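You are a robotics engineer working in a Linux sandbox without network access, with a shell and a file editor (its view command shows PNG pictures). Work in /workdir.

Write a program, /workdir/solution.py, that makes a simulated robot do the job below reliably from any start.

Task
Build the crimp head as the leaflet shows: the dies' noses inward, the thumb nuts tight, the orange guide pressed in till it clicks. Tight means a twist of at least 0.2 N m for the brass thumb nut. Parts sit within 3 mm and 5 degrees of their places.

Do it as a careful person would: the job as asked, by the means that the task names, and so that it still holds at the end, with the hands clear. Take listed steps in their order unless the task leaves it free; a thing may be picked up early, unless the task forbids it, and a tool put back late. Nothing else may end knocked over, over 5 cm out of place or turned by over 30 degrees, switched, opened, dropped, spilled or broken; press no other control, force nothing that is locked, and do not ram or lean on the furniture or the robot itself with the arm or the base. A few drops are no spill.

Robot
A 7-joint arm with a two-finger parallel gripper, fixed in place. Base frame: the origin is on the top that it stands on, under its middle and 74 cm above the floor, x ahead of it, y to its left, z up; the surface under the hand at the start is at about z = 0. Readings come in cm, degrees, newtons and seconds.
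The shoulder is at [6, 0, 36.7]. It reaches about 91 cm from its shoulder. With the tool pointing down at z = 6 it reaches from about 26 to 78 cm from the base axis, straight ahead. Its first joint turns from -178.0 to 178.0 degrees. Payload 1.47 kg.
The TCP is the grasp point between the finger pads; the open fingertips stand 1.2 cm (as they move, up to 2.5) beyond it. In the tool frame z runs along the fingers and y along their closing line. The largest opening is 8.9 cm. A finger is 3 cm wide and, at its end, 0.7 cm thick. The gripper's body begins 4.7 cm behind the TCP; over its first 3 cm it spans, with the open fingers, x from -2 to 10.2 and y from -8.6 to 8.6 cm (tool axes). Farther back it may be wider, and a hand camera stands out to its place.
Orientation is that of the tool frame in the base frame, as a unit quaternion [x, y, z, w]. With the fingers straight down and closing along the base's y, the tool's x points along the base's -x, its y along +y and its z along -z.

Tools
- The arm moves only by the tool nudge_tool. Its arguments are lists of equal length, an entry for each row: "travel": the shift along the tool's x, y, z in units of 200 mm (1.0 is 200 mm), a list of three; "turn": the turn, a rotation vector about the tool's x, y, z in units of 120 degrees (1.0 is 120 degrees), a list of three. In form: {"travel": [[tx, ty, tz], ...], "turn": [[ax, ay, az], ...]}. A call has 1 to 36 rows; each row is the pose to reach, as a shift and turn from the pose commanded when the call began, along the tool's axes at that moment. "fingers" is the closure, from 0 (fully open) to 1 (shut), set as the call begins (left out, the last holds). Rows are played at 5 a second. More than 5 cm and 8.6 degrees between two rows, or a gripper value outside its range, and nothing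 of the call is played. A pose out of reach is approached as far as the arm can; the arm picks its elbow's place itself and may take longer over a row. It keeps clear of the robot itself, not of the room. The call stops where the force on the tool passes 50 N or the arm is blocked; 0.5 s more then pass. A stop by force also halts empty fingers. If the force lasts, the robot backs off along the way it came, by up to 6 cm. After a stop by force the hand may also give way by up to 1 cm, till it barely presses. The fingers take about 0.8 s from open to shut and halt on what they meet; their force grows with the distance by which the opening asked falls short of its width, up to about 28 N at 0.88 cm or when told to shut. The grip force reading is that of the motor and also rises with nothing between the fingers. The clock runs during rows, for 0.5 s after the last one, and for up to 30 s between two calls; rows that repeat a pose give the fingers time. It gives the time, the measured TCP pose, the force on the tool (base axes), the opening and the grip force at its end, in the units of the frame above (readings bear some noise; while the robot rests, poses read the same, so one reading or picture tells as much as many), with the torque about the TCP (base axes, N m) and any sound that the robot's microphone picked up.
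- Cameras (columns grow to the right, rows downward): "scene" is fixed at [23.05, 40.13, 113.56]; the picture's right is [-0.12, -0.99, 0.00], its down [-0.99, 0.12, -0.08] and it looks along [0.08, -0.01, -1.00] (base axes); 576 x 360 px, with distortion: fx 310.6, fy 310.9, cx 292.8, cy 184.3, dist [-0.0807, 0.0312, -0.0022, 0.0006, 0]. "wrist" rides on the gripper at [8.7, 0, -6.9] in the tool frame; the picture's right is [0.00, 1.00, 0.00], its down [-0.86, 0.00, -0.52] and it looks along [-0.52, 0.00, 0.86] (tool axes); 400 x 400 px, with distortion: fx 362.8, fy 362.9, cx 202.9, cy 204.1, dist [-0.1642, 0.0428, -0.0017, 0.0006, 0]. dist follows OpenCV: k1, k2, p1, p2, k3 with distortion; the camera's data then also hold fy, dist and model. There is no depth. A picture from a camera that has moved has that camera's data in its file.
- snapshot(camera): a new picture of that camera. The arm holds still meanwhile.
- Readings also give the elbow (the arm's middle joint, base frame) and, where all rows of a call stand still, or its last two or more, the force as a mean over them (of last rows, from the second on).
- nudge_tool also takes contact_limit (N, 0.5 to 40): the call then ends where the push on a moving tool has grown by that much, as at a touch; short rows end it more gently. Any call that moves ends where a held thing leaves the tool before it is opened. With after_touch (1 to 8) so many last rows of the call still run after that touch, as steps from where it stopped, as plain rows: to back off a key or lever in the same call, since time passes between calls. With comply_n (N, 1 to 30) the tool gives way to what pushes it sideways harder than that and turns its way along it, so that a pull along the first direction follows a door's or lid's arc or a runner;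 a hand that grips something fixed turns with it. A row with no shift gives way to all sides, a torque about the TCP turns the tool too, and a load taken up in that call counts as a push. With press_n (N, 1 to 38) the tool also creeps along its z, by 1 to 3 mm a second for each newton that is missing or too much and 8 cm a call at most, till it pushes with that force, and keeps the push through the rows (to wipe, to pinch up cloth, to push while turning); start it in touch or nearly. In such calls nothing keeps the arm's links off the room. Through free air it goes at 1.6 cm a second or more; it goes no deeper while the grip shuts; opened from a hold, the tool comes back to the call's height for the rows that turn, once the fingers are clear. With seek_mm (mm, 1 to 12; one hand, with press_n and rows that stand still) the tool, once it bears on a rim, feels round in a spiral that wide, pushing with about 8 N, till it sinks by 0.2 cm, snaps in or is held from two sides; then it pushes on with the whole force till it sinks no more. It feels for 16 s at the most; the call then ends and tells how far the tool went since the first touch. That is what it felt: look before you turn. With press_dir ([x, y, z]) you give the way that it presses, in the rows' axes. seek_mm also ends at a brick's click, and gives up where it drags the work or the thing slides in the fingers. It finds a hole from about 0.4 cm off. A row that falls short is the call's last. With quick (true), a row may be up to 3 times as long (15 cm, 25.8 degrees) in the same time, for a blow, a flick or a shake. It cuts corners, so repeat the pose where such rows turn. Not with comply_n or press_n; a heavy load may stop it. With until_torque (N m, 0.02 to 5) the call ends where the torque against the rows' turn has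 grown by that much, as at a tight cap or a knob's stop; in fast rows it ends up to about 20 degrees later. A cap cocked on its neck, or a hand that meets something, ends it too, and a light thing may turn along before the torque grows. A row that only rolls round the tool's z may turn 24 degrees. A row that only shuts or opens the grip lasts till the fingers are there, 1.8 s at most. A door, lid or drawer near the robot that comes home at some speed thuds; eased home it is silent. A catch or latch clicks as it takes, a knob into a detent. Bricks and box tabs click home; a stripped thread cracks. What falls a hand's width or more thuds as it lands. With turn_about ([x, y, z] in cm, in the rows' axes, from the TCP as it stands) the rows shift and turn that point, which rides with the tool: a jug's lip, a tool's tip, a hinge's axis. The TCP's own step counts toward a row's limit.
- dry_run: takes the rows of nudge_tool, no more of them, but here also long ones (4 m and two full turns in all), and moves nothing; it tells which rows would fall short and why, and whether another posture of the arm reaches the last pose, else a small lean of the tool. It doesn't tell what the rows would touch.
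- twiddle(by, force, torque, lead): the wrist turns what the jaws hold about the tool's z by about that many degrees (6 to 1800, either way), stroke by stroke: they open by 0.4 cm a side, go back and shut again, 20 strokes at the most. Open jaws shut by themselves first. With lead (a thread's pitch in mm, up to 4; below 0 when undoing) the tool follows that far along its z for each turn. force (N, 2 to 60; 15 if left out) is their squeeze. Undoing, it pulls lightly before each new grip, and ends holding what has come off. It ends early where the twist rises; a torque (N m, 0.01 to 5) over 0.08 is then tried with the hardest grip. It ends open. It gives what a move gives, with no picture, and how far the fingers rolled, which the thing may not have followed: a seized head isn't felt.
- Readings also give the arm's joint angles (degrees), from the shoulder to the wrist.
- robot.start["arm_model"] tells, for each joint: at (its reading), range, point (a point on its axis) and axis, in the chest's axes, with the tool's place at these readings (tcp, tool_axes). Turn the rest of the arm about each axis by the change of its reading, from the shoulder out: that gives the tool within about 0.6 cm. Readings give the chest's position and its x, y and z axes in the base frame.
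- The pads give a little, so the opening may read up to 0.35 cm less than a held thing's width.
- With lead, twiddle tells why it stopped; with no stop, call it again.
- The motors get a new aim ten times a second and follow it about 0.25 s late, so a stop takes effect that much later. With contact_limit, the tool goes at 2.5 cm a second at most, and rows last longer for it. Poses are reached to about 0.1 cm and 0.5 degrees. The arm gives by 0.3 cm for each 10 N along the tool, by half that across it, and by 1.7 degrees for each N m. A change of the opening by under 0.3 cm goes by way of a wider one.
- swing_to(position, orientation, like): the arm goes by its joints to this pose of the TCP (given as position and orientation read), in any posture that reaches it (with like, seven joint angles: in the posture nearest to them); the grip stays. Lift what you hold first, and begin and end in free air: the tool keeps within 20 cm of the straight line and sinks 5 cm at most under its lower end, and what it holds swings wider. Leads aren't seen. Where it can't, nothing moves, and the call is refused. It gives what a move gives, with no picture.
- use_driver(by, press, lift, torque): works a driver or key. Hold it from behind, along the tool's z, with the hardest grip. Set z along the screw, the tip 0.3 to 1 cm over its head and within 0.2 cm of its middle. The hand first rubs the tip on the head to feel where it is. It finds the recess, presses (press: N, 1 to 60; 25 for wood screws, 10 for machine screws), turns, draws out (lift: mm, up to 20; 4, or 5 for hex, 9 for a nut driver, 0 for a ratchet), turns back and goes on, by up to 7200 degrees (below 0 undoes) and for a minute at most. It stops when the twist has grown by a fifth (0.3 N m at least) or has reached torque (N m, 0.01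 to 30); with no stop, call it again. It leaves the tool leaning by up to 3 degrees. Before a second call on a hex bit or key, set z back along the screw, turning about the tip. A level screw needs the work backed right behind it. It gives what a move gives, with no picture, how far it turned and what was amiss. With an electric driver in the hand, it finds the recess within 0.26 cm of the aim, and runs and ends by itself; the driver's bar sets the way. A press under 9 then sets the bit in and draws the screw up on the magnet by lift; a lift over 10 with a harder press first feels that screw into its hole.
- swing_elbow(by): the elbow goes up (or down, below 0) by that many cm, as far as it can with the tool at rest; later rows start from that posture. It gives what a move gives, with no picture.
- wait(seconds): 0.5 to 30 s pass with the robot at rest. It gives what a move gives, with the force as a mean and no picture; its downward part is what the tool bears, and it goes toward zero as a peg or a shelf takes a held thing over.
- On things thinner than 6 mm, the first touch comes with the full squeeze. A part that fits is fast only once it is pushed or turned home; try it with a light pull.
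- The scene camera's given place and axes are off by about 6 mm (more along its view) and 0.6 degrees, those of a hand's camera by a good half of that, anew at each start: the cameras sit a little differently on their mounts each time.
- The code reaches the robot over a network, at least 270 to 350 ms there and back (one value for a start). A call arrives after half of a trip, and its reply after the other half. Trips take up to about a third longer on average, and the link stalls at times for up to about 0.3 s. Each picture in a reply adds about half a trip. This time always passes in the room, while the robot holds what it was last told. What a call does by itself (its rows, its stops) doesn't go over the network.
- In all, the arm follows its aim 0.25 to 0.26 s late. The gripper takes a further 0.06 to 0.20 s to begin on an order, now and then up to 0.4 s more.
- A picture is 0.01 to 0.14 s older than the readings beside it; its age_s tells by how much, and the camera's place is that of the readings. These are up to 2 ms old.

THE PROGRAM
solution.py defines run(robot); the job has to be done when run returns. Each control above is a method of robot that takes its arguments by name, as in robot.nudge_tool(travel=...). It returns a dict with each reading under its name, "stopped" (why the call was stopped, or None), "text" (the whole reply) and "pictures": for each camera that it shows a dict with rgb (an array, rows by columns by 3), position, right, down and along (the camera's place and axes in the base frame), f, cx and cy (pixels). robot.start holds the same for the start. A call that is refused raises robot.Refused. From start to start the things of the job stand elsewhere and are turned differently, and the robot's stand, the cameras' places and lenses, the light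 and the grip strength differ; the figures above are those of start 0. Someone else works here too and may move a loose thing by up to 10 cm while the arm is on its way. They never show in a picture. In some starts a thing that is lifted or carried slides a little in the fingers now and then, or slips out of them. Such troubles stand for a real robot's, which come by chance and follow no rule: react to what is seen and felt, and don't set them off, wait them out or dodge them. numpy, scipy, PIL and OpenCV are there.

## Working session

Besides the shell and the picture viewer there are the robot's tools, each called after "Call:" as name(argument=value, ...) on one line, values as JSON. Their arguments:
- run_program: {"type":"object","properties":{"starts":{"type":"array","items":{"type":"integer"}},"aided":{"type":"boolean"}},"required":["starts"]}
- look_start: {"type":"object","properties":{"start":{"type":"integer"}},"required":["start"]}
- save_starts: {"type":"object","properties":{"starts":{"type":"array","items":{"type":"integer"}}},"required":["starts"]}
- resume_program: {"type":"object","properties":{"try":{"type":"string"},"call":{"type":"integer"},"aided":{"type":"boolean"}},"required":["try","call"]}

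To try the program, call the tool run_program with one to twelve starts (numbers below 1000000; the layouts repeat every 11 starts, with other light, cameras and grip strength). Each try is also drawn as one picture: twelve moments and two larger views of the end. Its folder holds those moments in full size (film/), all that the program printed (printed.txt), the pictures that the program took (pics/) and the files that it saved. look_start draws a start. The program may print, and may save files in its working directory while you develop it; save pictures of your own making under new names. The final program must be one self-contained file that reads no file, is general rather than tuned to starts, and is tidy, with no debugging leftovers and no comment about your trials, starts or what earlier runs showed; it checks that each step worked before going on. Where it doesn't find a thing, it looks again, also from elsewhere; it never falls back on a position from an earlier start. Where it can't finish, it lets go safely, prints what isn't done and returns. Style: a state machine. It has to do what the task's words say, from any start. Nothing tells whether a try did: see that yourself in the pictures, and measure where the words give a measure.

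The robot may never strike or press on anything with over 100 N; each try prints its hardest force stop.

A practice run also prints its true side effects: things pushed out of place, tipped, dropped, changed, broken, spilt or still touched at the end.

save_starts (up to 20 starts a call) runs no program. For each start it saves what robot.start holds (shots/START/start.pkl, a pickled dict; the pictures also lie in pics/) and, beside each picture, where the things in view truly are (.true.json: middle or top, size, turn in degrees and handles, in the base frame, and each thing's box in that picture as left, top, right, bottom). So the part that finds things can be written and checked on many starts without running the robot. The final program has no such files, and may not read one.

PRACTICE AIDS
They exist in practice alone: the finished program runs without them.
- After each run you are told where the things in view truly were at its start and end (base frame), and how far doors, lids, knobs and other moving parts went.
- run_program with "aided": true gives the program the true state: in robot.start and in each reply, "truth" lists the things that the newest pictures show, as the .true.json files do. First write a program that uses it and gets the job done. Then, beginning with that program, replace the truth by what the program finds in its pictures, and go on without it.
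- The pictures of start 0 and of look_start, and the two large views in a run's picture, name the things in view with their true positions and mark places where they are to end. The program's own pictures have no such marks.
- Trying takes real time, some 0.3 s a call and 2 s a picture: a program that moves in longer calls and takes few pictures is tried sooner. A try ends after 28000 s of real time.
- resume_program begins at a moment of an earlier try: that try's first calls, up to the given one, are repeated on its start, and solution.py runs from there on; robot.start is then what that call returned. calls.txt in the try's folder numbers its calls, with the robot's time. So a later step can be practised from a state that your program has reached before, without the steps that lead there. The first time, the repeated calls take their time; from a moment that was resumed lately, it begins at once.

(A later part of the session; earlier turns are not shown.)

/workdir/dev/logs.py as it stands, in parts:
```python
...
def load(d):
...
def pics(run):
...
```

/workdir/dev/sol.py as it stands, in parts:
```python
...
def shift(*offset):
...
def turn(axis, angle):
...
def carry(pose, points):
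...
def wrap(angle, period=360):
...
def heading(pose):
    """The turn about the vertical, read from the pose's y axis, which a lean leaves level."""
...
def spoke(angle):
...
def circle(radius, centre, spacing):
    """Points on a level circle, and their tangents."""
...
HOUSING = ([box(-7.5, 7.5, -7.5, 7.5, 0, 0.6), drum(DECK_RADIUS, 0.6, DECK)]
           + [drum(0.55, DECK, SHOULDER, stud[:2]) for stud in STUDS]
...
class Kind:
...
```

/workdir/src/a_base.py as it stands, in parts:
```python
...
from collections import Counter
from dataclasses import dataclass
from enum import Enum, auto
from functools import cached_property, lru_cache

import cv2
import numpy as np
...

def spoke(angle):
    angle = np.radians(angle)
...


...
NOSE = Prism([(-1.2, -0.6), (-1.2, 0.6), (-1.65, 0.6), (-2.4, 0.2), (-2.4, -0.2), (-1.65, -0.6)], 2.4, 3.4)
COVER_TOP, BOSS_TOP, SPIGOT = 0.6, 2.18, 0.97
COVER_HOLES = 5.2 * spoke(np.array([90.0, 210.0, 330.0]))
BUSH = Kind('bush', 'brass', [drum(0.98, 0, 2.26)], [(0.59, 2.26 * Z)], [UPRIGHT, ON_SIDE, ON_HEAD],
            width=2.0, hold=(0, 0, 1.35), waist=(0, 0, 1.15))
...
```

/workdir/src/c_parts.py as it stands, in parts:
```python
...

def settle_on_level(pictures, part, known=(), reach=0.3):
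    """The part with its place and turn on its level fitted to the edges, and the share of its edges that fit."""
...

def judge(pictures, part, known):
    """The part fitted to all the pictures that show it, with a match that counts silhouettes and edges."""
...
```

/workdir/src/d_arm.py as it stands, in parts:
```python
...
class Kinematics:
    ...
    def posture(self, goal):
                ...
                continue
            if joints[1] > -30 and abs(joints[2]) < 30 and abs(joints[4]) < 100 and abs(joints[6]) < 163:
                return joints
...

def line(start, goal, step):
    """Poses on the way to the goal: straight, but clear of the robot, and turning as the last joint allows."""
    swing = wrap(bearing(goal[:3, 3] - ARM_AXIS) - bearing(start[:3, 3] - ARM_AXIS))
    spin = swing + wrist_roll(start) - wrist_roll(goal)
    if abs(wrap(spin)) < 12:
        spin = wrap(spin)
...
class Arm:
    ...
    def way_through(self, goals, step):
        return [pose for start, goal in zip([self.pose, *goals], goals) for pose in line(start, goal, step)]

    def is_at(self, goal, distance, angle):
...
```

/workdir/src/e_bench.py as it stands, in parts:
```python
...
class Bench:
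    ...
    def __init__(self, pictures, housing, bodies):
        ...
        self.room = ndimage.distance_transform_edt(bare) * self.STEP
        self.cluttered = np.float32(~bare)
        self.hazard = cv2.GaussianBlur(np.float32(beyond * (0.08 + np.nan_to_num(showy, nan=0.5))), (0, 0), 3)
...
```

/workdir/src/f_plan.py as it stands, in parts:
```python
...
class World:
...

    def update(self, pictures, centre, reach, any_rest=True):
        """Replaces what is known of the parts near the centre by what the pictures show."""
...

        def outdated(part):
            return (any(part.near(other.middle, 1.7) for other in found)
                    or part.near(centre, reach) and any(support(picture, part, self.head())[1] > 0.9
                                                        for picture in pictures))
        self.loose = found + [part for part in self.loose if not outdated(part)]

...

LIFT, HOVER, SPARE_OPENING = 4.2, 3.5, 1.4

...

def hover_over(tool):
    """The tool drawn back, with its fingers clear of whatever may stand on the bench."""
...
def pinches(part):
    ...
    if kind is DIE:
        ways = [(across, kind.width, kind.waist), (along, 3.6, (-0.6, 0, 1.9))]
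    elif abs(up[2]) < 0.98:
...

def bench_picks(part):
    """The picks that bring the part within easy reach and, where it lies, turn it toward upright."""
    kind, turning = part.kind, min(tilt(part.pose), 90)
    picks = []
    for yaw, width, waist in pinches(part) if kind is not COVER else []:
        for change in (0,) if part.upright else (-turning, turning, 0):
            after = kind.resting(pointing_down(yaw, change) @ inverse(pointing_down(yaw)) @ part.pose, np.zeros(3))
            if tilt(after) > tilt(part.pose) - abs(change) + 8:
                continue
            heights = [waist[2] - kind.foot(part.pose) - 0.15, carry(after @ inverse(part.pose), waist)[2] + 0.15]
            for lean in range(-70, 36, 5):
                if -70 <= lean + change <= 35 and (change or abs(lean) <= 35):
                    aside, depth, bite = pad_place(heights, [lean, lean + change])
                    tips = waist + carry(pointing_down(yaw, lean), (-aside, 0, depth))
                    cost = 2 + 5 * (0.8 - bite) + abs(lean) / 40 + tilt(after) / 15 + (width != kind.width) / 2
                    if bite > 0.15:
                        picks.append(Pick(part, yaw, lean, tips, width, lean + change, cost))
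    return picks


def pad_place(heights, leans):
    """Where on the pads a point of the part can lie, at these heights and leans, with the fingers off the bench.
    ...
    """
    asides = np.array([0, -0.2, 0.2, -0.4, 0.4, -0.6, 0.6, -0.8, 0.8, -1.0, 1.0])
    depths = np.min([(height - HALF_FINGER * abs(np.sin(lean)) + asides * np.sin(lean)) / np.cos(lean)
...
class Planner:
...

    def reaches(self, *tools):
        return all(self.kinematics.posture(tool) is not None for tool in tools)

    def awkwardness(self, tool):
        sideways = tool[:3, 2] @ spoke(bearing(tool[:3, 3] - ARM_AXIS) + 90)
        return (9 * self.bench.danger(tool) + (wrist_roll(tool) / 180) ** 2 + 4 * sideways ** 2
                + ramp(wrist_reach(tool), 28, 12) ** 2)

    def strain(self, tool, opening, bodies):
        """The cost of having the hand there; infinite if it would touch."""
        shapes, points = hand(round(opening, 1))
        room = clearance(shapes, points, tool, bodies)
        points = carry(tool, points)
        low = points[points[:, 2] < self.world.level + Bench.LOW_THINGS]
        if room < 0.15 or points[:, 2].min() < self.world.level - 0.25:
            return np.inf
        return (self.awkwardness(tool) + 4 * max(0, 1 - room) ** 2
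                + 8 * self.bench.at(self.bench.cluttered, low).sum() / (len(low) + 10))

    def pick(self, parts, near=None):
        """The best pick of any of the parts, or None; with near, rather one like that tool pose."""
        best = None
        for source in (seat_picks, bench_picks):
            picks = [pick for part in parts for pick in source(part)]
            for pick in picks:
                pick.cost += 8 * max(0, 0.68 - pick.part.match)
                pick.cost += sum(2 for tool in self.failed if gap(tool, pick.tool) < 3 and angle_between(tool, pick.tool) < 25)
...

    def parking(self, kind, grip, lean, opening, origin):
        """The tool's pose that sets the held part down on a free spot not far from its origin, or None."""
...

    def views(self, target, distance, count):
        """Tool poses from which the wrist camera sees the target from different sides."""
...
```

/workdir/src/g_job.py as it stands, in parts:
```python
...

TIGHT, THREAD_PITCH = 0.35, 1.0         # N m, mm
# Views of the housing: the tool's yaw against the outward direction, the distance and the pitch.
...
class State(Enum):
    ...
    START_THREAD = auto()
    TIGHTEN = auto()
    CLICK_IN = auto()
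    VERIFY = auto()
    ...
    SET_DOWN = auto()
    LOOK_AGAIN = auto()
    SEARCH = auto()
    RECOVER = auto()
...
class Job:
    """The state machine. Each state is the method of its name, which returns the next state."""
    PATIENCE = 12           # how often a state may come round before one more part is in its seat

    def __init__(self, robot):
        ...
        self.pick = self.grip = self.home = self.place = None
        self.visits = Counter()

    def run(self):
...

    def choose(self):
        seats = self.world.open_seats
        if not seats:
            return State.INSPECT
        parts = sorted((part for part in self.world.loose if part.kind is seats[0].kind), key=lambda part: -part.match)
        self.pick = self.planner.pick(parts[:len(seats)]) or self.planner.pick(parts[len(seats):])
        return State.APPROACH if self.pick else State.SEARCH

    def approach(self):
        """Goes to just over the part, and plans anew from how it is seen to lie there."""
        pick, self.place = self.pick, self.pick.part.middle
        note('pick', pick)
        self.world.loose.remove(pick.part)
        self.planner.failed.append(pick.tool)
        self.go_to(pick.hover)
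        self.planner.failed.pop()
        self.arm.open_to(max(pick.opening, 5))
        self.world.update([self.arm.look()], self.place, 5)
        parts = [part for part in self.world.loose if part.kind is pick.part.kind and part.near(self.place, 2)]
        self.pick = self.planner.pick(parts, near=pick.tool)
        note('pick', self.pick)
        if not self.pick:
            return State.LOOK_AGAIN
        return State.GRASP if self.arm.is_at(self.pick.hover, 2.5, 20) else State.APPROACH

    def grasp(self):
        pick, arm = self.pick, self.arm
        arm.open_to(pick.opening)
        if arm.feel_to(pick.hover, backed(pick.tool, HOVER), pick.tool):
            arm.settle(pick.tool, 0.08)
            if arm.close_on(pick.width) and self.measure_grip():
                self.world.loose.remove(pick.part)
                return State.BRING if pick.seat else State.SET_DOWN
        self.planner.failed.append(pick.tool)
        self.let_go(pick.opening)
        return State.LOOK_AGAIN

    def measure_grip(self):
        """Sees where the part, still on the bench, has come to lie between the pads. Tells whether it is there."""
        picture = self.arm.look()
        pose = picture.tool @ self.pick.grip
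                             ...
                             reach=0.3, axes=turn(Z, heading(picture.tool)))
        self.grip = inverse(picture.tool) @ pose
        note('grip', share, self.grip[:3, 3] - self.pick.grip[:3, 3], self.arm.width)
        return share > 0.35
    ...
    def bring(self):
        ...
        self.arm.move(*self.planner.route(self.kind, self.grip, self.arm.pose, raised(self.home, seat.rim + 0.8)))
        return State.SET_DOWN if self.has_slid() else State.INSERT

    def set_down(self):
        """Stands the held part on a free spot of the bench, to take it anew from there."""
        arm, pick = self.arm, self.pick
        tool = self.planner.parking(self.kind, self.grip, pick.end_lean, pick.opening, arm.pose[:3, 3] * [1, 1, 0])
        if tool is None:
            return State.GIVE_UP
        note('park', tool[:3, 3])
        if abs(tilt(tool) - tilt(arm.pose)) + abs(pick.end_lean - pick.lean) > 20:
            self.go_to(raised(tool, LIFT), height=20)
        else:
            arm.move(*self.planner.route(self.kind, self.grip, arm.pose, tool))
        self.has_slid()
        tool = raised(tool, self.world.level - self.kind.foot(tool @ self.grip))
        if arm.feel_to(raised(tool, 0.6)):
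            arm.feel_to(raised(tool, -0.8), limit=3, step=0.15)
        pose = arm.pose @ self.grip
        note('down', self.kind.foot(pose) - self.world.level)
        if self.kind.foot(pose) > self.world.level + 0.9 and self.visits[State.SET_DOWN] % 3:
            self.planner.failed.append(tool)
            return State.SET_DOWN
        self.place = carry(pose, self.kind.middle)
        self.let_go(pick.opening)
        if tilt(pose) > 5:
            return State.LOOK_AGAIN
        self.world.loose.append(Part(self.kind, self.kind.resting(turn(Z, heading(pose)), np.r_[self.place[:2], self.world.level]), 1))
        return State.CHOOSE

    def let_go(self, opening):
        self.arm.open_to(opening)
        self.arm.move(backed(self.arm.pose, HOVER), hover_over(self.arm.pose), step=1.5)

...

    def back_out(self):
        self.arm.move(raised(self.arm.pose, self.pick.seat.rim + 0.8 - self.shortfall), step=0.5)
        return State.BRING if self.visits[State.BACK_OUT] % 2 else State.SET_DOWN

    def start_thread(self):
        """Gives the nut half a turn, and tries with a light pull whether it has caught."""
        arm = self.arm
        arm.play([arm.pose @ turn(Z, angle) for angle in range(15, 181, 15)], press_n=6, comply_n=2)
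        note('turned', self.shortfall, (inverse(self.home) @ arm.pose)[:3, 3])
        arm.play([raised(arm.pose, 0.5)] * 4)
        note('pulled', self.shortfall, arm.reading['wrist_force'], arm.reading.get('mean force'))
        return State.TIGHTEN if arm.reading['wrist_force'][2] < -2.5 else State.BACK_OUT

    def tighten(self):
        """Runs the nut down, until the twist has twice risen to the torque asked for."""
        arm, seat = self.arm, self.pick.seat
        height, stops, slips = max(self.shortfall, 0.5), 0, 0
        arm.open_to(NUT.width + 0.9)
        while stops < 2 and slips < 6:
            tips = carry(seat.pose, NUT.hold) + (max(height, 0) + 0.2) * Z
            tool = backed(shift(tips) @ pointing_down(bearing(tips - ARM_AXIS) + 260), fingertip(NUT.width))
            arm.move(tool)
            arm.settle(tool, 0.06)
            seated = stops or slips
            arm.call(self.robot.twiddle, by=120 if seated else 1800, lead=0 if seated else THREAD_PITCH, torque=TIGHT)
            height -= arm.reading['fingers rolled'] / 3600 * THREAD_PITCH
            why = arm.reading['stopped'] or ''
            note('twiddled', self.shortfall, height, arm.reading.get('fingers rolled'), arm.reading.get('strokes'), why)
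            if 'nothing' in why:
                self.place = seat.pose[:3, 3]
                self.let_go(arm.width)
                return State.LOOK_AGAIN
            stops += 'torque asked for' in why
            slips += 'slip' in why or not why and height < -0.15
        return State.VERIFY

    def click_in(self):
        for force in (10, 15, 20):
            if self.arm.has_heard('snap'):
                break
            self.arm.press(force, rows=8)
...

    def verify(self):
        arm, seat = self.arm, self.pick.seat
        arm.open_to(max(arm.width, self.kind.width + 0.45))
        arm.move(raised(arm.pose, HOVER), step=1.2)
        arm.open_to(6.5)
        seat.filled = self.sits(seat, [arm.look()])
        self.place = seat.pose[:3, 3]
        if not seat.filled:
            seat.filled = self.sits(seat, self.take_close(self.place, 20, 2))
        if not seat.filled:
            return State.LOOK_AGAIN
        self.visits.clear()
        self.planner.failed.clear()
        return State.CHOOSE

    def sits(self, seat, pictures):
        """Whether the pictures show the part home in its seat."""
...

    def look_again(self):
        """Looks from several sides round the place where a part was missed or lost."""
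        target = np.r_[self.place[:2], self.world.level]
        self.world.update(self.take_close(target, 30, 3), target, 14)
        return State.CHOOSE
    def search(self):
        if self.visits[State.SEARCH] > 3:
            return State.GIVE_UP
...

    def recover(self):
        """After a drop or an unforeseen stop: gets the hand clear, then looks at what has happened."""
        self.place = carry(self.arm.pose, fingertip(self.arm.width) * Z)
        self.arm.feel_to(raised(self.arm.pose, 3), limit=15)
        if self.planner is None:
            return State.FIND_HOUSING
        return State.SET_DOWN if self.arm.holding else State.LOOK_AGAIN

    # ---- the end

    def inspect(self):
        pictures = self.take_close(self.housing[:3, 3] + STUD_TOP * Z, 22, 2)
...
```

```bash
cd /workdir/dev; cat > t9.py <<'E'
from logs import *
from sol import *
import re,glob
np.set_printoptions(precision=2,suppress=True,linewidth=200)
rng=np.random.default_rng(0)
names={'bush':BUSH,'die':DIE,'cover':COVER,'nut':NUT,'guide':GUIDE}
res={}
for run in sorted(glob.glob('../runs/01[24]_start*')):
    run=run[8:]; L,h,P=pics(run); done=set()
    lines=open('../runs/%s/notes.txt'%run).read().split('\n')
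    for a,b in zip(lines,lines[1:]):
        c=int(a[:4]) if a[:4].strip().isdigit() else 0
        if 'seen' in a and ' pick ' in b and c in P and c>27:
            p=P[c]; tip=carry(p.tool,(0,0,5))
            ts=[t for t in L[c][2]['truth'] if t['tilt']==0 and t['foot_top_z'][0]<.1 and t['size'][0]<13 and np.linalg.norm((t['centre']-tip)[:2])<1.8]
            if not ts: continue
            t=ts[0];kind=next(v for k,v in names.items() if k in t['name'])
            if tuple(t['centre']) in done: continue
            done.add(tuple(t['centre']))
            out=[]
            for flip in ((0,180) if kind is DIE else (0,)):
                pose=kind.resting(turn(Z,t['yaw']+flip+rng.normal()*5),np.r_[t['centre'][:2]+rng.normal(size=2)*.15,h[2,3]])
                part,share=settle_on_level([p],Part(kind,pose),[(HOUSING,h)],.5)
                out+=[share,np.linalg.norm(part.middle[:2]-t['centre'][:2]),wrap(heading(part.pose)-t['yaw']-flip) if kind is DIE else 0]
            pose=kind.resting(turn(Z,t['yaw']+60),np.r_[t['centre'][:2]+1.5*spoke(rng.uniform(0,360))[:2],h[2,3]])
            out.append(settle_on_level([p],Part(kind,pose),[(HOUSING,h)],.5)[1])
            res.setdefault(kind.name,[]).append(out)
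for k,v in res.items():
    v=np.array(v);print(k,len(v));print(np.percentile(v,[0,10,50,90,100],axis=0))
    if k=='die': print(np.sort(v[:,0]-v[:,3])[:8])
E
python t9.py
```

```text
Traceback (most recent call last):
  File "/workdir/dev/t9.py", line 15, in <module>
    ts=[t for t in L[c][2]['truth'] if t['tilt']==0 and t['foot_top_z'][0]<.1 and t['size'][0]<13 and np.linalg.norm((t['centre']-tip)[:2])<1.8]
                                       ~^^^^^^^^
KeyError: 'tilt'
```

```bash
cd /workdir/dev; sed -i "s/t\['tilt'\]==0/t.get('tilt')==0/" t9.py; python t9.py
```

```text
bush 15
[[0.6  0.02 0.   0.07]
 [0.72 0.04 0.   0.08]
 [0.8  0.1  0.   0.13]
 [0.87 0.15 0.   0.17]
 [0.88 0.19 0.   0.2 ]]
die 67
[[ 0.39  0.01 -1.65  0.22  0.01 -6.89  0.05]
 [ 0.52  0.02 -0.54  0.28  0.03 -0.65  0.09]
 [ 0.66  0.12  0.17  0.39  0.15  0.1   0.18]
 [ 0.72  0.2   0.79  0.52  0.43  1.27  0.3 ]
 [ 0.8   0.27  1.63  0.59  0.59  4.67  0.45]]
[-0.02  0.03  0.08  0.09  0.1   0.11  0.12  0.12]
cover 4
[[0.61 0.06 0.   0.07]
 [0.63 0.07 0.   0.07]
 [0.7  0.09 0.   0.08]
 [0.72 0.11 0.   0.09]
 [0.73 0.12 0.   0.09]]
thumb nut 31
[[0.54 0.03 0.   0.09]
 [0.57 0.07 0.   0.1 ]
 [0.63 0.1  0.   0.14]
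 [0.7  0.14 0.   0.18]
 [0.73 0.16 0.   0.25]]
guide 2
[[0.8  0.04 0.   0.08]
 [0.8  0.05 0.   0.08]
 [0.82 0.08 0.   0.09]
 [0.84 0.12 0.   0.1 ]
 [0.84 0.13 0.   0.11]]
```

```bash
cd /workdir/dev; cat > t10.py <<'E'
from logs import *
from sol import *
import glob
np.set_printoptions(precision=2,suppress=True,linewidth=200)
def ev(p,pose):
    top=carry(pose,2.26*Z);cos=pose[:3,2]@(p.eye-top)/np.linalg.norm(p.eye-top)
    if cos<.2: return None
    pts=np.vstack([circle(r,2.26*Z,.2)[0] for r in (.2,.4,.6,.75)])
    v=p.sample(np.log(p.light+10),carry(pose,pts))
    return '%.2f(c%.1f s%.0f)'%(np.std(v),cos,p.scale_at(top))
L,h,P=pics('014_start107')
for c,p in P.items():
    if not 37<c<195 or p.width<3: continue
    for t in L[c][2].get('truth',[]):
        if 'bush' in t['name']:
            pose=BUSH.resting(turn(Z,t['yaw'])@turn(Y,90),np.r_[t['centre'][:2],h[2,3]])
            best=max((settle_on_level([p],Part(BUSH,BUSH.resting(turn(Z,a)@pose,np.r_[t['centre'][:2],h[2,3]])),[],.4) for a in range(0,180,30)),key=lambda x:x[1])[0]
            print(c,[e for e in (ev(p,best.pose),ev(p,best.pose@shift(0,0,2.26)@turn(X,180))) if e],end=' ')
print()
for run in sorted(glob.glob('../runs/014_start*')):
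    L,h,P=pics(run[8:]);o=[]
    for c,p in P.items():
        if 12<c<34:
            for t in L[c][2].get('truth',[]):
                if 'bush' in t['name'] and t['foot_top_z'][0]<.1 and p.shows(np.array(t['centre']),10):
                    part,s=settle_on_level([p],Part(BUSH,shift(*t['centre'][:2],h[2,3])),[],.4)
                    o.append(ev(p,part.pose))
    print(*o[-3:])
E
python t10.py
```

```text
43 [] 47 ['0.10(c0.7 s11)'] 51 [] 56 ['0.14(c0.5 s24)'] 69 [] 73 ['0.19(c0.6 s13)'] 77 [] 82 ['0.24(c0.6 s27)'] 98 ['0.35(c0.6 s13)'] 102 [] 106 [] 111 ['0.38(c0.8 s24)'] 133 ['0.16(c0.4 s23)'] 137 ['0.33(c0.8 s25)'] 145 [] 149 [] 153 [] 158 [] 175 ['0.21(c0.3 s12)'] 179 [] 183 ['0.13(c0.5 s13)'] 188 ['0.33(c0.8 s25)'] 
0.42(c0.9 s8) 0.36(c0.7 s7) 0.52(c0.8 s25)
0.50(c0.9 s8) 0.41(c1.0 s8) 0.48(c0.8 s24)
0.19(c1.0 s8) 0.40(c0.9 s8) 0.37(c0.8 s24)
0.61(c0.9 s7) 0.49(c0.9 s7) 0.48(c0.8 s23)
0.48(c0.9 s8) 0.22(c1.0 s9) 0.43(c0.8 s25)
0.30(c1.0 s9) 0.40(c0.8 s7) 0.84(c0.8 s24)
0.36(c1.0 s9) 0.43(c1.0 s8) 0.43(c0.8 s24)
0.34(c1.0 s9) 0.44(c0.9 s8) 0.57(c0.8 s25)
0.30(c1.0 s8) 0.54(c0.9 s8) 0.78(c0.8 s24)
0.51(c0.9 s8) 0.54(c0.9 s8) 0.55(c0.8 s24)
0.45(c0.9 s8) 0.45(c0.9 s8) 0.81(c0.8 s24)
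```

```bash
cd /workdir/dev; python - <<'E'
s=open('t10.py').read()
a=s.index("    pts=np.vstack");b=s.index("L,h,P=pics('014_start107')")
s=s[:a]+'''    pts,tan=circle(.55,2.26*Z,.1)
    st=find_edges(p,p.logs,carry(pose,pts),tan@pose[:3,:3].T,max(1,.12*p.scale_at(top)))[2]
    return '%.2f(c%.1f s%.0f)'%(np.median(st),cos,p.scale_at(top))
'''+s[b:]
open('t10.py','w').write(s)
E
python t10.py
```

```text
43 [] 47 ['0.03(c0.7 s11)'] 51 [] 56 ['0.06(c0.5 s24)'] 69 [] 73 ['0.05(c0.6 s13)'] 77 [] 82 ['0.48(c0.6 s27)'] 98 ['0.53(c0.6 s13)'] 102 [] 106 [] 111 ['0.89(c0.8 s24)'] 133 ['0.08(c0.4 s23)'] 137 ['0.55(c0.8 s25)'] 145 [] 149 [] 153 [] 158 [] 175 ['0.56(c0.3 s12)'] 179 [] 183 ['0.05(c0.5 s13)'] 188 ['0.57(c0.8 s25)'] 
1.07(c0.9 s8) 1.15(c0.7 s7) 0.90(c0.8 s25)
1.28(c0.9 s8) 1.33(c1.0 s8) 0.72(c0.8 s24)
0.52(c1.0 s8) 1.08(c0.9 s8) 0.53(c0.8 s24)
1.99(c0.9 s7) 1.54(c0.9 s7) 1.00(c0.8 s23)
1.23(c0.9 s8) 0.77(c1.0 s9) 0.74(c0.8 s25)
1.01(c1.0 s9) 0.82(c0.8 s7) 1.53(c0.8 s24)
1.05(c1.0 s9) 1.45(c1.0 s8) 0.92(c0.8 s24)
1.78(c1.0 s9) 1.35(c0.9 s8) 0.98(c0.8 s25)
0.00(c1.0 s8) 1.56(c0.9 s8) 1.47(c0.8 s24)
1.54(c0.9 s8) 1.48(c0.9 s8) 1.13(c0.8 s24)
1.14(c0.9 s8) 1.16(c0.9 s8) 1.58(c0.8 s24)
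```

```bash
cd /workdir; cp -r src dev/src_v2; python - <<'E'
import re
def sub(path, old, new):
    s=open(path).read(); assert s.count(old)==1,(path,old,s.count(old)); open(path,'w').write(s.replace(old,new))
def between(path, a, b, new):
    s=open(path).read(); i=s.index(a); j=s.index(b,i) if b else len(s); open(path,'w').write(s[:i]+new+s[j:])

A='src/a_base.py'
sub(A,'''def spoke(angle):''','''def lean_of(tool):
    return -np.degrees(np.arcsin(tool[2, 0]))


def spoke(angle):''')
sub(A,'''COVER_TOP, BOSS_TOP, SPIGOT = 0.6, 2.18, 0.97''','''BUSH_TOP, COVER_TOP, BOSS_TOP, SPIGOT = 2.26, 0.6, 2.18, 0.97''')
sub(A,'''[drum(0.98, 0, 2.26)], [(0.59, 2.26 * Z)], [UPRIGHT, ON_SIDE, ON_HEAD],''','''[drum(0.98, 0, BUSH_TOP)], [(0.59, BUSH_TOP * Z)], [UPRIGHT, ON_SIDE],''')

C='src/c_parts.py'
between(C,'def settle_on_level','def judge','''def cover_turned(pictures, pose):
    """The cover's pose, turned till its holes lie on the dark spots."""
    def darkness(pose):
        holes = carry(pose, COVER_HOLES + COVER_TOP * Z)
        return sum(picture.sample(picture.light - local_mean(picture.light, picture.colours['blue']), holes).sum()
                   for picture in pictures)
    return min((pose @ turn(Z, angle) for angle in range(-60, 60, 2)), key=darkness)


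def bush_turned(pictures, pose):
    """The bush's pose, turned end for end if the pictures show its blind hole to be at the other end."""
    points, tangents = circle(0.55, BUSH_TOP * Z, 0.1)

    def votes(pose):
        top = carry(pose, BUSH_TOP * Z)
        rims = [find_edges(picture, picture.logs, carry(pose, points), tangents @ pose[:3, :3].T,
                           max(1, 0.12 * picture.scale_at(top)))[2] for picture in pictures
                if picture.shows(top, 15) and (picture.eye - top) @ pose[:3, 2] > 0.3 * np.linalg.norm(picture.eye - top)]
        return sum(np.sign(np.median(strengths) - 0.2) for strengths in rims)
    return max(pose, pose @ shift(BUSH_TOP * Z) @ ON_HEAD, key=votes)


def settle_on_level(pictures, part, known=(), reach=0.3):
    """The part with its place and turn on its level fitted to the edges, and the share of its edges that fit."""
    kind, pose = part.kind, part.pose
    spreads = [0.5, 0.5, 0, 0, 0, 12 if kind is DIE or 10 < tilt(pose) < 170 else 0]
    if kind is COVER:
        pose = cover_turned(pictures, refine(pictures, kind, pose, spreads, known, reach)[0])
        spreads[5] = 12
    if kind is BUSH:
        pose = bush_turned(pictures, refine(pictures, kind, pose, spreads, known, reach)[0])
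    pose, share = refine(pictures, kind, pose, spreads, known, reach)
    return Part(kind, pose, part.match), share


def follow(picture, part, known):
    """The part fitted to a near picture of the place where it was last seen, or None if it does not lie so."""
    found, share = settle_on_level([picture], part, known, 0.5)
    about = Part(part.kind, shift(part.middle) @ turn(Z, 180) @ shift(-part.middle) @ part.pose)
    if share < 0.35 or part.kind is DIE and settle_on_level([picture], about, known, 0.5)[1] > share + 0.05:
        return None
    return found


''')

D='src/d_arm.py'
sub(D,'''if joints[1] > -30 and abs(joints[2]) < 30 and abs(joints[4]) < 100 and abs(joints[6]) < 163:''',
 '''if joints[1] > -30 and joints[5] > -85 and (abs(joints[[2, 4, 6]]) < (30, 100, 163)).all():''')
sub(D,'''def line(start, goal, step):
    """Poses on the way to the goal: straight, but clear of the robot, and turning as the last joint allows."""
    swing = wrap(bearing(goal[:3, 3] - ARM_AXIS) - bearing(start[:3, 3] - ARM_AXIS))
    spin = swing + wrist_roll(start) - wrist_roll(goal)
''','''def line(start, goal, step, last_joint=0):
    """Poses on the way to the goal: straight, but clear of the robot, and turning as the last joint allows."""
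    swing = wrap(bearing(goal[:3, 3] - ARM_AXIS) - bearing(start[:3, 3] - ARM_AXIS))
    spin = swing + last_joint + wrap(wrist_roll(start) - last_joint) - wrist_roll(goal)
''')
sub(D,'''        return [pose for start, goal in zip([self.pose, *goals], goals) for pose in line(start, goal, step)]
''','''        poses = line(self.pose, goals[0], step, self.reading['joint angles'][6])
        return poses + [pose for start, goal in zip(goals, goals[1:]) for pose in line(start, goal, step)]
''')

F='src/f_plan.py'
between(F,'        def outdated(part):','        self.loose = found','''        def outdated(part):
            views = [picture for picture in pictures if support(picture, part, self.head())[1] > 0.9]
            return (any(part.near(other.middle, 1.7) for other in found)
                    or part.near(centre, reach) and views and settle_on_level(views, part, self.head())[1] < 0.45)
''')
between(F,'LIFT, HOVER, SPARE_OPENING','def hover_over','''LIFT, HOVER = 4.2, 3.5
LEANS, STEEP = range(-60, 36, 5), -40


@dataclass(eq=False)
class Pick:
    """A way to take a part: to its seat, or to a better place on the bench, where the tool then has end_lean."""
    part: Part
    yaw: float
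    lean: float
    tips: np.ndarray
    width: float
    end_lean: float
    cost: float = 0.0
    spare: float = 1.4
    seat: Seat = None

    @cached_property
    def tool(self):
        return backed(shift(self.tips) @ pointing_down(self.yaw, self.lean), fingertip(self.width))

    @property
    def grip(self):
        """The part's pose in the tool frame."""
        return inverse(self.tool) @ self.part.pose

    @property
    def opening(self):
        return self.width + self.spare

    @property
    def hover(self):
        return hover_over(self.tool)


''')
sub(F,'''        ways = [(across, kind.width, kind.waist), (along, 3.6, (-0.6, 0, 1.9))]''',
'''        ways = [(across, kind.width, kind.waist), (along, 3.6, (-0.6, 0, 2.7)), (up, 3.4, (0, 0, 1.7))]''')
between(F,'def bench_picks','def pad_place','''def bench_picks(part):
    """The picks that bring the part within easy reach and, where it lies, turn it toward upright."""
    kind, turning = part.kind, 5 * round(min(tilt(part.pose), 90) / 5)
    picks = []
    for yaw, width, waist in pinches(part) if kind is not COVER else []:
        for change in {0, -turning, turning}:
            after = kind.resting(pointing_down(yaw, change) @ inverse(pointing_down(yaw)) @ part.pose, np.zeros(3))
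            if tilt(after) > tilt(part.pose) - abs(change) + 8:
                continue
            for lean, skim in product(LEANS, (0.15, 0.8)):
                heights = [waist[2] - kind.foot(part.pose) - skim, carry(after @ inverse(part.pose), waist)[2] + 0.25]
                aside, depth, bite = pad_place(heights, [lean, lean + change])
                if lean > STEEP and lean + change in LEANS and bite > 0.15:
                    tips = waist + carry(pointing_down(yaw, lean), (-aside, 0, depth))
                    cost = 2 + 5 * (0.8 - bite) + abs(lean) / 40 + tilt(after) / 10 + (width != kind.width) / 2 + skim
                    picks.append(Pick(part, yaw, lean, tips, width, lean + change, cost))
    return picks


''')
sub(F,'''    asides = np.array([0, -0.2, 0.2, -0.4, 0.4, -0.6, 0.6, -0.8, 0.8, -1.0, 1.0])''','''    asides = np.array(sorted(np.arange(-1.2, 1.3, 0.2), key=abs))''')
between(F,'    def reaches(self','    def strain','''    def reaches(self, *tools):
        """Whether the arm has an easy posture for each of the poses, with its wrist clear of things."""
        for tool in tools:
            joints = self.kinematics.posture(tool)
            if joints is None:
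                return False
            wrist = self.kinematics.forward(joints)[1][5]
            around = circle(8, wrist - 4 * Z, 2)[0]
            if wrist[2] < 16 and (wrist[2] < self.world.level + 7.4 or self.bench.at(self.bench.hazard, around).max() > 0.2
                                  or clearance([], around, np.eye(4), self.world.head()) < 1
                                  or gap(shift(wrist), self.world.housing) < 8):
                return False
        return True

    def awkwardness(self, tool):
        sideways = tool[:3, 2] @ spoke(bearing(tool[:3, 3] - ARM_AXIS) + 90)
        roll = abs(wrist_roll(tool))
        return (9 * self.bench.danger(tool) + (roll / 180) ** 2 + 9 * ramp(roll, 155, 180) + 4 * sideways ** 2
                + ramp(wrist_reach(tool), 28, 12) ** 2)

''')
sub(F,'''            picks = [pick for part in parts for pick in source(part)]
''','''            picks = [pick for part in parts for pick in source(part)]
            picks += [replace(pick, spare=0.7, cost=pick.cost + 1) for pick in picks]
''')
between(F,'    def parking(self','    def views','''    def onward(self, kind, pose):
        """The tool's poses, in the part's frame, of which one is needed to take it on when it rests so."""
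        if tilt(pose) > 15:
            picks = sorted(bench_picks(Part(kind, pose)), key=lambda pick: pick.cost)[:1]
        else:
            picks = [pick for pick in seat_picks(Part(kind, np.eye(4))) if kind is DIE and self.seat_for(pick.grip)]
        return [inverse(pick.grip) for pick in picks]

    def parking(self, kind, grip, lean, opening, origin):
        """The tool's pose that sets the held part down on a free spot not far from its origin, or None."""
        spots, bodies = self.bench.spots, self.world.bodies()
        free = np.minimum(self.world.free_room(spots), self.bench.at(self.bench.room, spots)) - kind.radius
        middle, slack = (57, 7) if lean < STEEP else (46, 17)
        costs = (4 * ramp(free, 4.5, 0) ** 2 + np.linalg.norm(spots - origin, axis=1) / 40
                 + np.maximum(0, abs(reach_of(spots) - middle) - slack) * (0.05 if kind is COVER else 1)
                 + 2 * sum((np.linalg.norm(spots[:, :2] - tool[:2, 3], axis=1) < 4 for tool in self.failed), 0))
        onward = self.onward(kind, kind.resting(pointing_down(0, lean) @ grip, np.zeros(3)))
        best, least = None, np.inf
        for index in [index for index in np.argsort(costs) if free[index] > 0][:150]:
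            for roll in (0, 20, -20, 50, -50, 80, -80, 105, -105):
                if costs[index] + (roll / 180) ** 2 < least:
                    pose = kind.resting(pointing_down(bearing(spots[index] - ARM_AXIS) + 180 - roll, lean) @ grip, spots[index])
                    tool = pose @ inverse(grip)
                    cost = costs[index] + self.strain(raised(tool, 0.2), opening, bodies)
                    if cost < least:
                        cost += min(9, min((self.strain(pose @ way, opening, bodies) for way in onward), default=0))
                    if cost < least and self.reaches(tool, hover_over(tool)):
                        best, least = tool, cost
        return best

    def detour(self, kind, start, goal):
        """The spot by way of which a part is carried over bare bench as far as may be."""
        spots = self.bench.spots
        spots = np.vstack([spots[abs(reach_of(spots) - 46) < 20], (start + goal) / 2])
        costs = 0
        for end in (start, goal):
            points = (end + np.linspace(0, 1, 16)[:, None, None] * (spots - end)).reshape(-1, 3)
            risks = (1 + 6 * ramp(self.bench.at(self.bench.room, points), 5, 0)
                     + 3 * ramp(self.world.free_room(points) - kind.radius, 2, -1)
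                     + 6 * ramp(np.linalg.norm((points - self.world.housing[:3, 3])[:, :2], axis=1), 11, 8))
            costs += risks.reshape(16, -1).mean(0) * np.linalg.norm((spots - end)[:, :2], axis=1)
        return spots[costs.argmin()]

    def route(self, kind, grip, start, goal):
        """Tool poses that lift the held part, and carry it just over all things to above the goal."""
        shapes, points = hand(round(kind.width, 1))
        bodies = self.world.bodies()
        start, goal = (raised(tool, max(0, self.world.level + LIFT - kind.foot(tool @ grip))) for tool in (start, goal))
        first, last = (tool @ turn(Y, lean_of(tool)) if lean_of(tool) < STEEP else tool for tool in (start, goal))
        corners = np.array([first[:3, 3], self.detour(kind, first[:3, 3], last[:3, 3]), last[:3, 3]])
        marks = np.r_[0, np.cumsum(np.linalg.norm(np.diff(corners[:, :2], axis=0), axis=1) + 1e-3)]
        over = line(first, last, 2.0 * (gap(first, last) + 1e-3) / marks[2] if marks[2] > 3 else 2.0)
        for pose, mark in zip(over, np.linspace(0, marks[2], len(over) + 1)[1:]):
            pose[:2, 3] = [np.interp(mark, marks, corners[:, axis]) for axis in (0, 1)]
        poses = line(start, first, 2.0) + over + line(last, goal, 2.0)

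        def rise_needed(tool):
            return next((rise for rise in np.arange(0, 12, 0.75)
                         if clearance(kind.solids, kind.corners, raised(tool, rise) @ grip, bodies) > 0.7
                         and clearance(shapes, points, raised(tool, rise), bodies) > 0.7), 0)
        heights = ndimage.maximum_filter1d([tool[2, 3] + rise_needed(tool) for tool in poses], 3)
        return [raised(tool, height - tool[2, 3]) for tool, height in zip(poses, heights)]

''')
sub(F,'''    def update(self, pictures''','''    def free_room(self, points):
        """The level distance from each point to the nearest body."""
        return np.min([solid.distance(carry(inverse(place), points) * [1, 1, 0] + solid.low * Z)
                       for solids, place in [(HOUSING[:1], self.housing), (STAND, np.eye(4))] for solid in solids]
                      + [np.linalg.norm((points - part.middle)[:, :2], axis=1) - 0.8 * part.kind.radius
                         for part in self.loose], axis=0)

    def update(self, pictures''')
sub('src/e_bench.py','''        self.cluttered =''','''        self.spots = self.ground[::4, ::4][self.room[::4, ::4] > 2]
        self.cluttered =''')
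sub(A,'from dataclasses import dataclass\n','from dataclasses import dataclass, replace\n')
sub(A,'from functools import cached_property, lru_cache\n','from functools import cached_property, lru_cache\nfrom itertools import product\n')

G='src/g_job.py'
sub(G,'TIGHT, THREAD_PITCH = 0.35, 1.0         # N m, mm','TWIST, TIGHT = 0.35, 0.25       # N m: what a nut is given, and what it must at least be felt to bear\nTHREAD_PITCH = 1.0              # mm')
sub(G,'''    TIGHTEN = auto()
''','''    RUN_DOWN = auto()
    TIGHTEN = auto()
''')
sub(G,'''    LOOK_AGAIN = auto()
''','''    FEEL_SEAT = auto()
    LOOK_AGAIN = auto()
''')
sub(G,'PATIENCE = 12 ','PATIENCE = 20 ')
sub(G,'''        self.visits = Counter()
''','''        self.unsure = None      # the pick whose part may or may not be in its seat
        self.visits = Counter()
''')
between(G,'    def choose(self)','    def measure_grip','''    def choose(self):
        seats = self.world.open_seats
        if not seats:
            return State.INSPECT
        parts = sorted((part for part in self.world.loose if part.kind is seats[0].kind), key=lambda part: -part.match)
        if sum(part.match > 0.62 for part in parts) < len(seats):
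            if self.unsure:
                return State.FEEL_SEAT
            if self.visits[State.SEARCH] < 2:
                return State.SEARCH
        self.pick = self.planner.pick(parts[:len(seats)]) or self.planner.pick(parts[len(seats):])
        return State.APPROACH if self.pick else State.SEARCH

    def approach(self):
        """Goes to just over the part, and plans anew from how it is seen to lie there."""
        pick, self.place, self.unsure = self.pick, self.pick.part.middle, None
        note('pick', pick)
        doubts = sum(gap(tool, pick.tool) < 3 for tool in self.planner.failed)
        self.planner.failed.append(pick.tool)
        self.go_to(pick.hover)
        self.arm.open_to(max(pick.opening, 5))
        self.world.loose.remove(pick.part)
        part = follow(self.arm.look(), pick.part, self.world.bodies())
        note('followed', part and part.middle)
        if part is None and doubts % 3 < 2:
            return State.LOOK_AGAIN
        self.planner.failed.pop()
        self.world.loose.append(part or pick.part)
        self.pick = self.planner.pick(self.world.loose[-1:], near=pick.tool)
        if not self.pick:
            return State.LOOK_AGAIN
        return State.GRASP if self.arm.is_at(self.pick.hover, 2.5, 20) else State.APPROACH

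    def grasp(self):
        pick, arm = self.pick, self.arm
        arm.open_to(pick.opening)
        if arm.feel_to(pick.hover, backed(pick.tool, HOVER), pick.tool):
            arm.settle(pick.tool, 0.08)
        if arm.is_at(pick.tool, 0.3, 3) and arm.close_on(pick.width) and (self.measure_grip() or not pick.seat):
            self.world.loose.remove(pick.part)
            return State.BRING if pick.seat else State.SET_DOWN
        note('missed', arm.width, (inverse(pick.tool) @ arm.pose)[:3, 3])
        self.planner.failed.append(pick.tool)
        self.world.loose.remove(pick.part)
        self.let_go(pick.opening)
        return State.LOOK_AGAIN

''')
sub(G,'''        self.grip = inverse(picture.tool) @ pose
        note('grip',''','''        self.grip = inverse(picture.tool) @ pose if share > 0.35 else self.pick.grip
        note('grip',''')
sub(G,'''        return State.SET_DOWN if self.has_slid() else State.INSERT
''','''        self.unsure = self.pick
        return State.SET_DOWN if self.has_slid() else State.INSERT
''')
between(G,'    def set_down(self)','    def let_go','''    def set_down(self):
        """Stands the held part on a free spot of the bench, to take it anew from there."""
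        arm, pick, self.unsure = self.arm, self.pick, None
        swung = rotation_vector(self.grip @ inverse(pick.grip))[1]
        tools = (self.planner.parking(self.kind, self.grip, lean, pick.opening, arm.pose[:3, 3] * [1, 1, 0])
                 for lean in (np.clip(pick.end_lean + swung, LEANS[0], LEANS[-1]), pick.end_lean, pick.lean))
        tool = next((tool for tool in tools if tool is not None), None)
        if tool is None:
            return State.GIVE_UP
        note('park', tool[:3, 3], wrist_roll(tool), lean_of(tool))
        self.planner.failed.append(tool)
        arm.move(*self.planner.route(self.kind, self.grip, arm.pose, tool))
        self.has_slid()
        tool = raised(tool, self.world.level - self.kind.foot(tool @ self.grip))
        if arm.feel_to(raised(tool, 0.6)):
            arm.feel_to(raised(tool, -0.8), limit=3, step=0.15)
        pose = arm.pose @ self.grip
        note('down', self.kind.foot(pose) - self.world.level, tilt(pose), arm.reading['joint angles'])
        if self.kind.foot(pose) > self.world.level + 1.2 and self.visits[State.SET_DOWN] % 3:
            return State.SET_DOWN
        self.planner.failed.pop()
        self.place = carry(pose, self.kind.middle)
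        self.let_go(pick.opening)
        if tilt(pose) > 12:
            return State.LOOK_AGAIN
        pose = self.kind.resting(turn(Z, heading(pose)), np.r_[self.place[:2], self.world.level])
        self.world.loose.append(Part(self.kind, pose, 1.0))
        return State.CHOOSE

''')
between(G,'    def back_out(self)','    def click_in','''    def back_out(self):
        if not self.arm.feel_to(raised(self.arm.pose, self.pick.seat.rim + 0.8 - self.shortfall), limit=15):
            return State.START_THREAD if self.kind is NUT else State.INSERT
        return State.BRING if self.visits[State.BACK_OUT] % 2 else State.SET_DOWN

    def start_thread(self):
        """Gives the nut half a turn, and tries with a light pull whether it has caught."""
        arm = self.arm
        arm.play([arm.pose @ turn(Z, angle) for angle in range(15, 181, 15)], press_n=6, comply_n=2)
        note('turned', self.shortfall, (inverse(self.home) @ arm.pose)[:3, 3])
        arm.play([raised(arm.pose, 0.5)] * 4)
        note('pulled', self.shortfall, arm.reading['wrist_force'], arm.reading.get('mean force'))
        return State.RUN_DOWN if arm.reading['wrist_force'][2] < -2.5 else State.BACK_OUT

    def go_round_nut(self):
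        """Sets the open fingers round the nut on its stud, with the wrist wound back."""
        tips = carry(self.pick.seat.pose, 0.7 * Z)
        tool = backed(shift(tips) @ pointing_down(bearing(tips - ARM_AXIS) + 240), fingertip(NUT.width))
        self.arm.open_to(NUT.width + 1.1)
        self.arm.move(tool)
        self.arm.settle(tool, 0.1)

    def run_down(self):
        self.go_round_nut()
        self.arm.call(self.robot.twiddle, by=1800, lead=THREAD_PITCH, torque=TWIST)
        note('twiddled', self.shortfall, self.arm.reading.get('fingers rolled'), self.arm.reading['stopped'])
        return State.TIGHTEN if self.arm.reading['stopped'] or self.visits[State.RUN_DOWN] > 2 else State.RUN_DOWN

    def tighten(self):
        """Twists the nut with the full grip, and measures what it bears."""
        arm = self.arm
        self.go_round_nut()
        if not arm.close_on(NUT.width):
            self.place = arm.pose[:3, 3]
            self.let_go(NUT.width + 1.1)
            return State.LOOK_AGAIN
        unloaded = arm.reading['torque'][2]
        arm.play([arm.pose @ turn(Z, angle) for angle in range(2, 41, 2)], until_torque=TWIST)
        twists = [arm.reading['torque'][2]]
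        for _ in range(3):
            arm.call(self.robot.wait, seconds=0.5)
            twists.append(arm.reading['torque'][2])
        note('twist', unloaded, twists, arm.reading['joint angles'][6])
        return State.VERIFY if np.mean(twists) > TIGHT else State.TIGHTEN if self.visits[State.TIGHTEN] % 3 else State.RUN_DOWN

''')
between(G,'    def verify(self)','    def sits','''    def verify(self):
        arm, seat = self.arm, self.pick.seat
        arm.open_to(max(arm.width, self.kind.width + 0.45))
        arm.move(raised(arm.pose, HOVER), step=1.2)
        arm.open_to(6.5)
        self.place = seat.pose[:3, 3]
        seat.filled = (self.sits(seat, [arm.look()]) or self.sits(seat, self.take_close(self.place, 20, 2))
                       or self.visits[State.FEEL_SEAT] > 1)
        if not seat.filled:
            return State.LOOK_AGAIN
        self.unsure = None
        self.visits.clear()
        self.planner.failed.clear()
        return State.CHOOSE

''')
sub(G,'''    def look_again(self):''','''    def feel_seat(self):
        """Shuts the fingers where the last part should sit; if it is there, fits it anew."""
        arm, self.pick, self.unsure = self.arm, self.unsure, None
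        self.place = self.home[:3, 3]
        self.go_to(raised(self.home, HOVER + 1))
        arm.open_to(self.kind.width + 0.7)
        if not (arm.feel_to(raised(self.home, 0.3)) and arm.close_on(self.kind.width)):
            self.let_go(self.kind.width + 0.7)
            return State.CHOOSE
        self.unsure = self.pick
        if self.kind is NUT:
            return State.START_THREAD
        arm.press(12, comply_n=2)
        return State.VERIFY

    def look_again(self):''')
between(G,'    def recover(self)','    # ---- the end','''    def recover(self):
        """After a drop or an unforeseen stop: gets the hand clear, then looks at what has happened."""
        arm = self.arm
        self.place = carry(arm.pose, fingertip(arm.width) * Z)
        if not arm.feel_to(raised(arm.pose, 3), limit=15) and self.unsure:
            self.let_go(self.kind.width + 0.7)
        if self.planner is None:
            return State.FIND_HOUSING
        return State.SET_DOWN if arm.holding else State.LOOK_AGAIN

''')
sub(G,'self.take_close(target, 30, 3), target, 14)','self.take_close(target, 32, 3), target, 16)')
sub(G,'if self.visits[State.SEARCH] > 3:','if self.visits[State.SEARCH] > 4:')
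E
dev/build.sh dev/trace.py; sed -n 1,40p dev/t_plan.py
```

```text
import sys,time;sys.path.insert(0,'dev')
from logs import *
from sol import *
np.set_printoptions(precision=1,suppress=True)
D=pickle.load(open('dev/survey.pkl','rb'));PP=pickle.load(open('dev/parts.pkl','rb'))
def setup(s):
    d=D[s]
    P=[Picture(x,w,d['e']) for x,w in d['shots']]
    g=white_balance(P[1:5],d['h'])
    for p in P:p.grey=g
    W=World(d['h']);W.loose=[Part(KINDS[k],p,.8) for k,p in PP[s]['parts']]
    B=Bench(P,d['h'],W.head()+[q.body for q in W.loose])
    return W,Planner(Kinematics(d['start']),W,B)
if __name__=='__main__':
  for s in [int(a) for a in sys.argv[1:]] or D:
    W,L=setup(s);print('START',s)
    for n in range(20):
        if not W.open_seats: break
        k=W.open_seats[0].kind;t0=time.time()
        p=L.pick([q for q in W.loose if q.kind is k]);t1=time.time()
        if p is None: print('  NO PICK',k.name);break
        W.loose.remove(p.part)
        goal=L.home(p.seat,p.grip) if p.seat else L.parking(k,p.grip,p.end_lean,p.opening,p.part.middle)
        if goal is None: print('  NO GOAL',k.name);break
        t2=time.time()
        R=L.route(k,p.grip,p.tool,raised(goal,p.seat.rim+.3) if p.seat else goal)
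        feet=[k.foot(t@p.grip) for t in R]
        if p.cost>.8 or not p.seat or max(map(L.bench.danger,R))>.15 or k is COVER:
          print('  %-9s r%3.0f roll%5.0f lean%4d w%.1f cost%5.2f hz%.2f room%.1f ->'%(k.name,reach_of(p.tips),wrist_roll(p.tool),p.lean,p.width,p.cost,L.bench.danger(p.tool),clearance(*hand(p.opening),p.tool,W.bodies())),'seat' if p.seat else 'park','r%3.0f roll%5.0f hz%.2f maxhz%.2f feet %.1f %.1f %.1f n%d t %.1f %.1f %.1f'%(reach_of(goal[:3,3]),wrist_roll(goal),L.bench.danger(goal),max(map(L.bench.danger,R)),feet[0],max(feet),feet[-1],len(R),t1-t0,t2-t1,time.time()-t2))
        if p.seat:p.seat.filled=True
        else: W.loose.append(Part(k,goal@p.grip,.8))
```

```bash
cd /workdir; grep -c -E 'def (feel_seat|run_down|go_round_nut)' src/g_job.py; grep -c 'def detour' src/f_plan.py; grep -c 'def follow' src/c_parts.py; dev/build.sh dev/trace.py; python -c "
import sys;sys.path.insert(0,'dev');import sol;print('ok')"; timeout 500 python dev/t_plan.py $(python -c "
import pickle;print(*list(pickle.load(open('dev/survey.pkl','rb')))[:4])") 2>&1 | cut -c1-170 | tail -32
```

```text
3
1
1
ok
START 11
  bush      r 47 roll   15 lean   0 w2.0 cost 1.05 hz0.12 room4.9 -> seat r 38 roll   -0 hz0.00 maxhz0.12 feet 4.3 7.3 4.3 n21 t 0.3 0.0 0.1
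  die       r 73 roll   59 lean -10 w1.2 cost 3.40 hz0.09 room9.0 -> park r 51 roll    0 hz0.00 maxhz0.46 feet 4.3 4.3 4.3 n22 t 0.5 0.5 0.1
  cover     r 31 roll    0 lean   0 w2.8 cost 0.00 hz0.00 room3.5 -> seat r 38 roll  -48 hz0.00 maxhz0.00 feet 4.5 11.2 8.3 n16 t 0.3 0.0 0.3
START 12
  die       r 52 roll   89 lean   0 w1.2 cost 0.92 hz0.08 room9.0 -> seat r 32 roll  -65 hz0.00 maxhz0.08 feet 4.2 6.5 6.5 n19 t 0.1 0.0 0.1
  die       r 58 roll  -74 lean   0 w1.2 cost 1.43 hz0.14 room3.7 -> seat r 36 roll  -55 hz0.00 maxhz0.19 feet 4.2 8.0 6.5 n16 t 0.1 0.0 0.1
  die       r 69 roll -108 lean   0 w1.2 cost 1.72 hz0.15 room9.0 -> seat r 33 roll   66 hz0.00 maxhz0.15 feet 4.2 6.5 6.5 n26 t 0.1 0.0 0.1
  die       r 69 roll  131 lean   0 w1.2 cost 3.85 hz0.37 room9.0 -> seat r 36 roll   56 hz0.21 maxhz0.46 feet 4.2 6.5 6.5 n19 t 0.3 0.0 0.1
  cover     r 18 roll   15 lean  10 w2.8 cost 0.79 hz0.00 room1.5 -> seat r 34 roll    2 hz0.00 maxhz0.00 feet 4.6 8.7 8.3 n11 t 2.4 0.0 0.1
  thumb nut r 50 roll  -75 lean   0 w2.5 cost 0.34 hz0.02 room3.4 -> seat r 34 roll  -91 hz0.00 maxhz0.39 feet 4.5 8.3 8.3 n13 t 0.4 0.0 0.1
START 13
  bush      r 49 roll    0 lean   0 w2.0 cost 0.99 hz0.10 room0.9 -> seat r 39 roll   -3 hz0.00 maxhz0.10 feet 4.2 4.2 4.2 n10 t 0.2 0.0 0.1
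  die       r 45 roll  -13 lean   0 w1.2 cost 1.54 hz0.17 room1.5 -> seat r 41 roll   63 hz0.00 maxhz0.17 feet 4.2 7.9 6.4 n11 t 0.1 0.0 0.1
  die       r 71 roll  140 lean  10 w1.2 cost 3.29 hz0.03 room2.3 -> park r 51 roll   20 hz0.00 maxhz0.03 feet 4.2 4.2 4.2 n19 t 0.6 0.6 0.1
  die       r 74 roll -145 lean  20 w3.6 cost 4.22 hz0.03 room3.7 -> park r 58 roll    0 hz0.00 maxhz0.33 feet 4.2 4.2 4.2 n24 t 0.7 2.2 0.2
  cover     r 15 roll    0 lean  15 w2.8 cost 1.15 hz0.00 room2.8 -> seat r 40 roll   10 hz0.00 maxhz0.00 feet 4.4 8.6 8.2 n16 t 1.8 0.0 0.2
  thumb nut r 37 roll   75 lean   0 w2.5 cost 1.88 hz0.19 room9.0 -> seat r 39 roll  -88 hz0.00 maxhz0.19 feet 4.3 8.2 8.2 n30 t 0.9 0.0 0.1
  thumb nut r 78 roll  150 lean  30 w2.5 cost 5.84 hz0.13 room9.0 -> park r 53 roll   20 hz0.00 maxhz0.13 feet 4.2 4.2 4.2 n20 t 6.9 0.5 0.1
START 47
  die       r 64 roll  -60 lean   0 w1.2 cost 1.02 hz0.10 room3.6 -> seat r 42 roll  -57 hz0.00 maxhz0.25 feet 4.3 6.5 6.5 n17 t 0.1 0.0 0.1
  die       r 45 roll   64 lean   0 w1.2 cost 1.20 hz0.06 room0.6 -> seat r 39 roll -117 hz0.00 maxhz0.06 feet 4.3 6.5 6.5 n24 t 0.1 0.0 0.1
  die       r 77 roll   -7 lean -15 w1.2 cost 3.37 hz0.09 room2.6 -> park r 42 roll    0 hz0.00 maxhz0.10 feet 4.3 4.3 4.3 n20 t 0.9 0.2 0.1
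  die       r 74 roll   -7 lean -35 w1.2 cost 4.11 hz0.12 room9.0 -> park r 39 roll    0 hz0.00 maxhz0.12 feet 4.3 4.3 4.3 n23 t 0.6 0.1 0.1
  cover     r 18 roll   -0 lean  10 w2.8 cost 0.78 hz0.00 room9.0 -> seat r 41 roll  -39 hz0.00 maxhz0.00 feet 4.5 8.7 8.3 n16 t 2.4 0.0 0.1
  thumb nut r 58 roll    0 lean   0 w2.5 cost 0.00 hz0.00 room9.0 -> seat r 41 roll  -91 hz0.00 maxhz0.36 feet 4.5 8.3 8.3 n15 t 0.6 0.0 0.1
```

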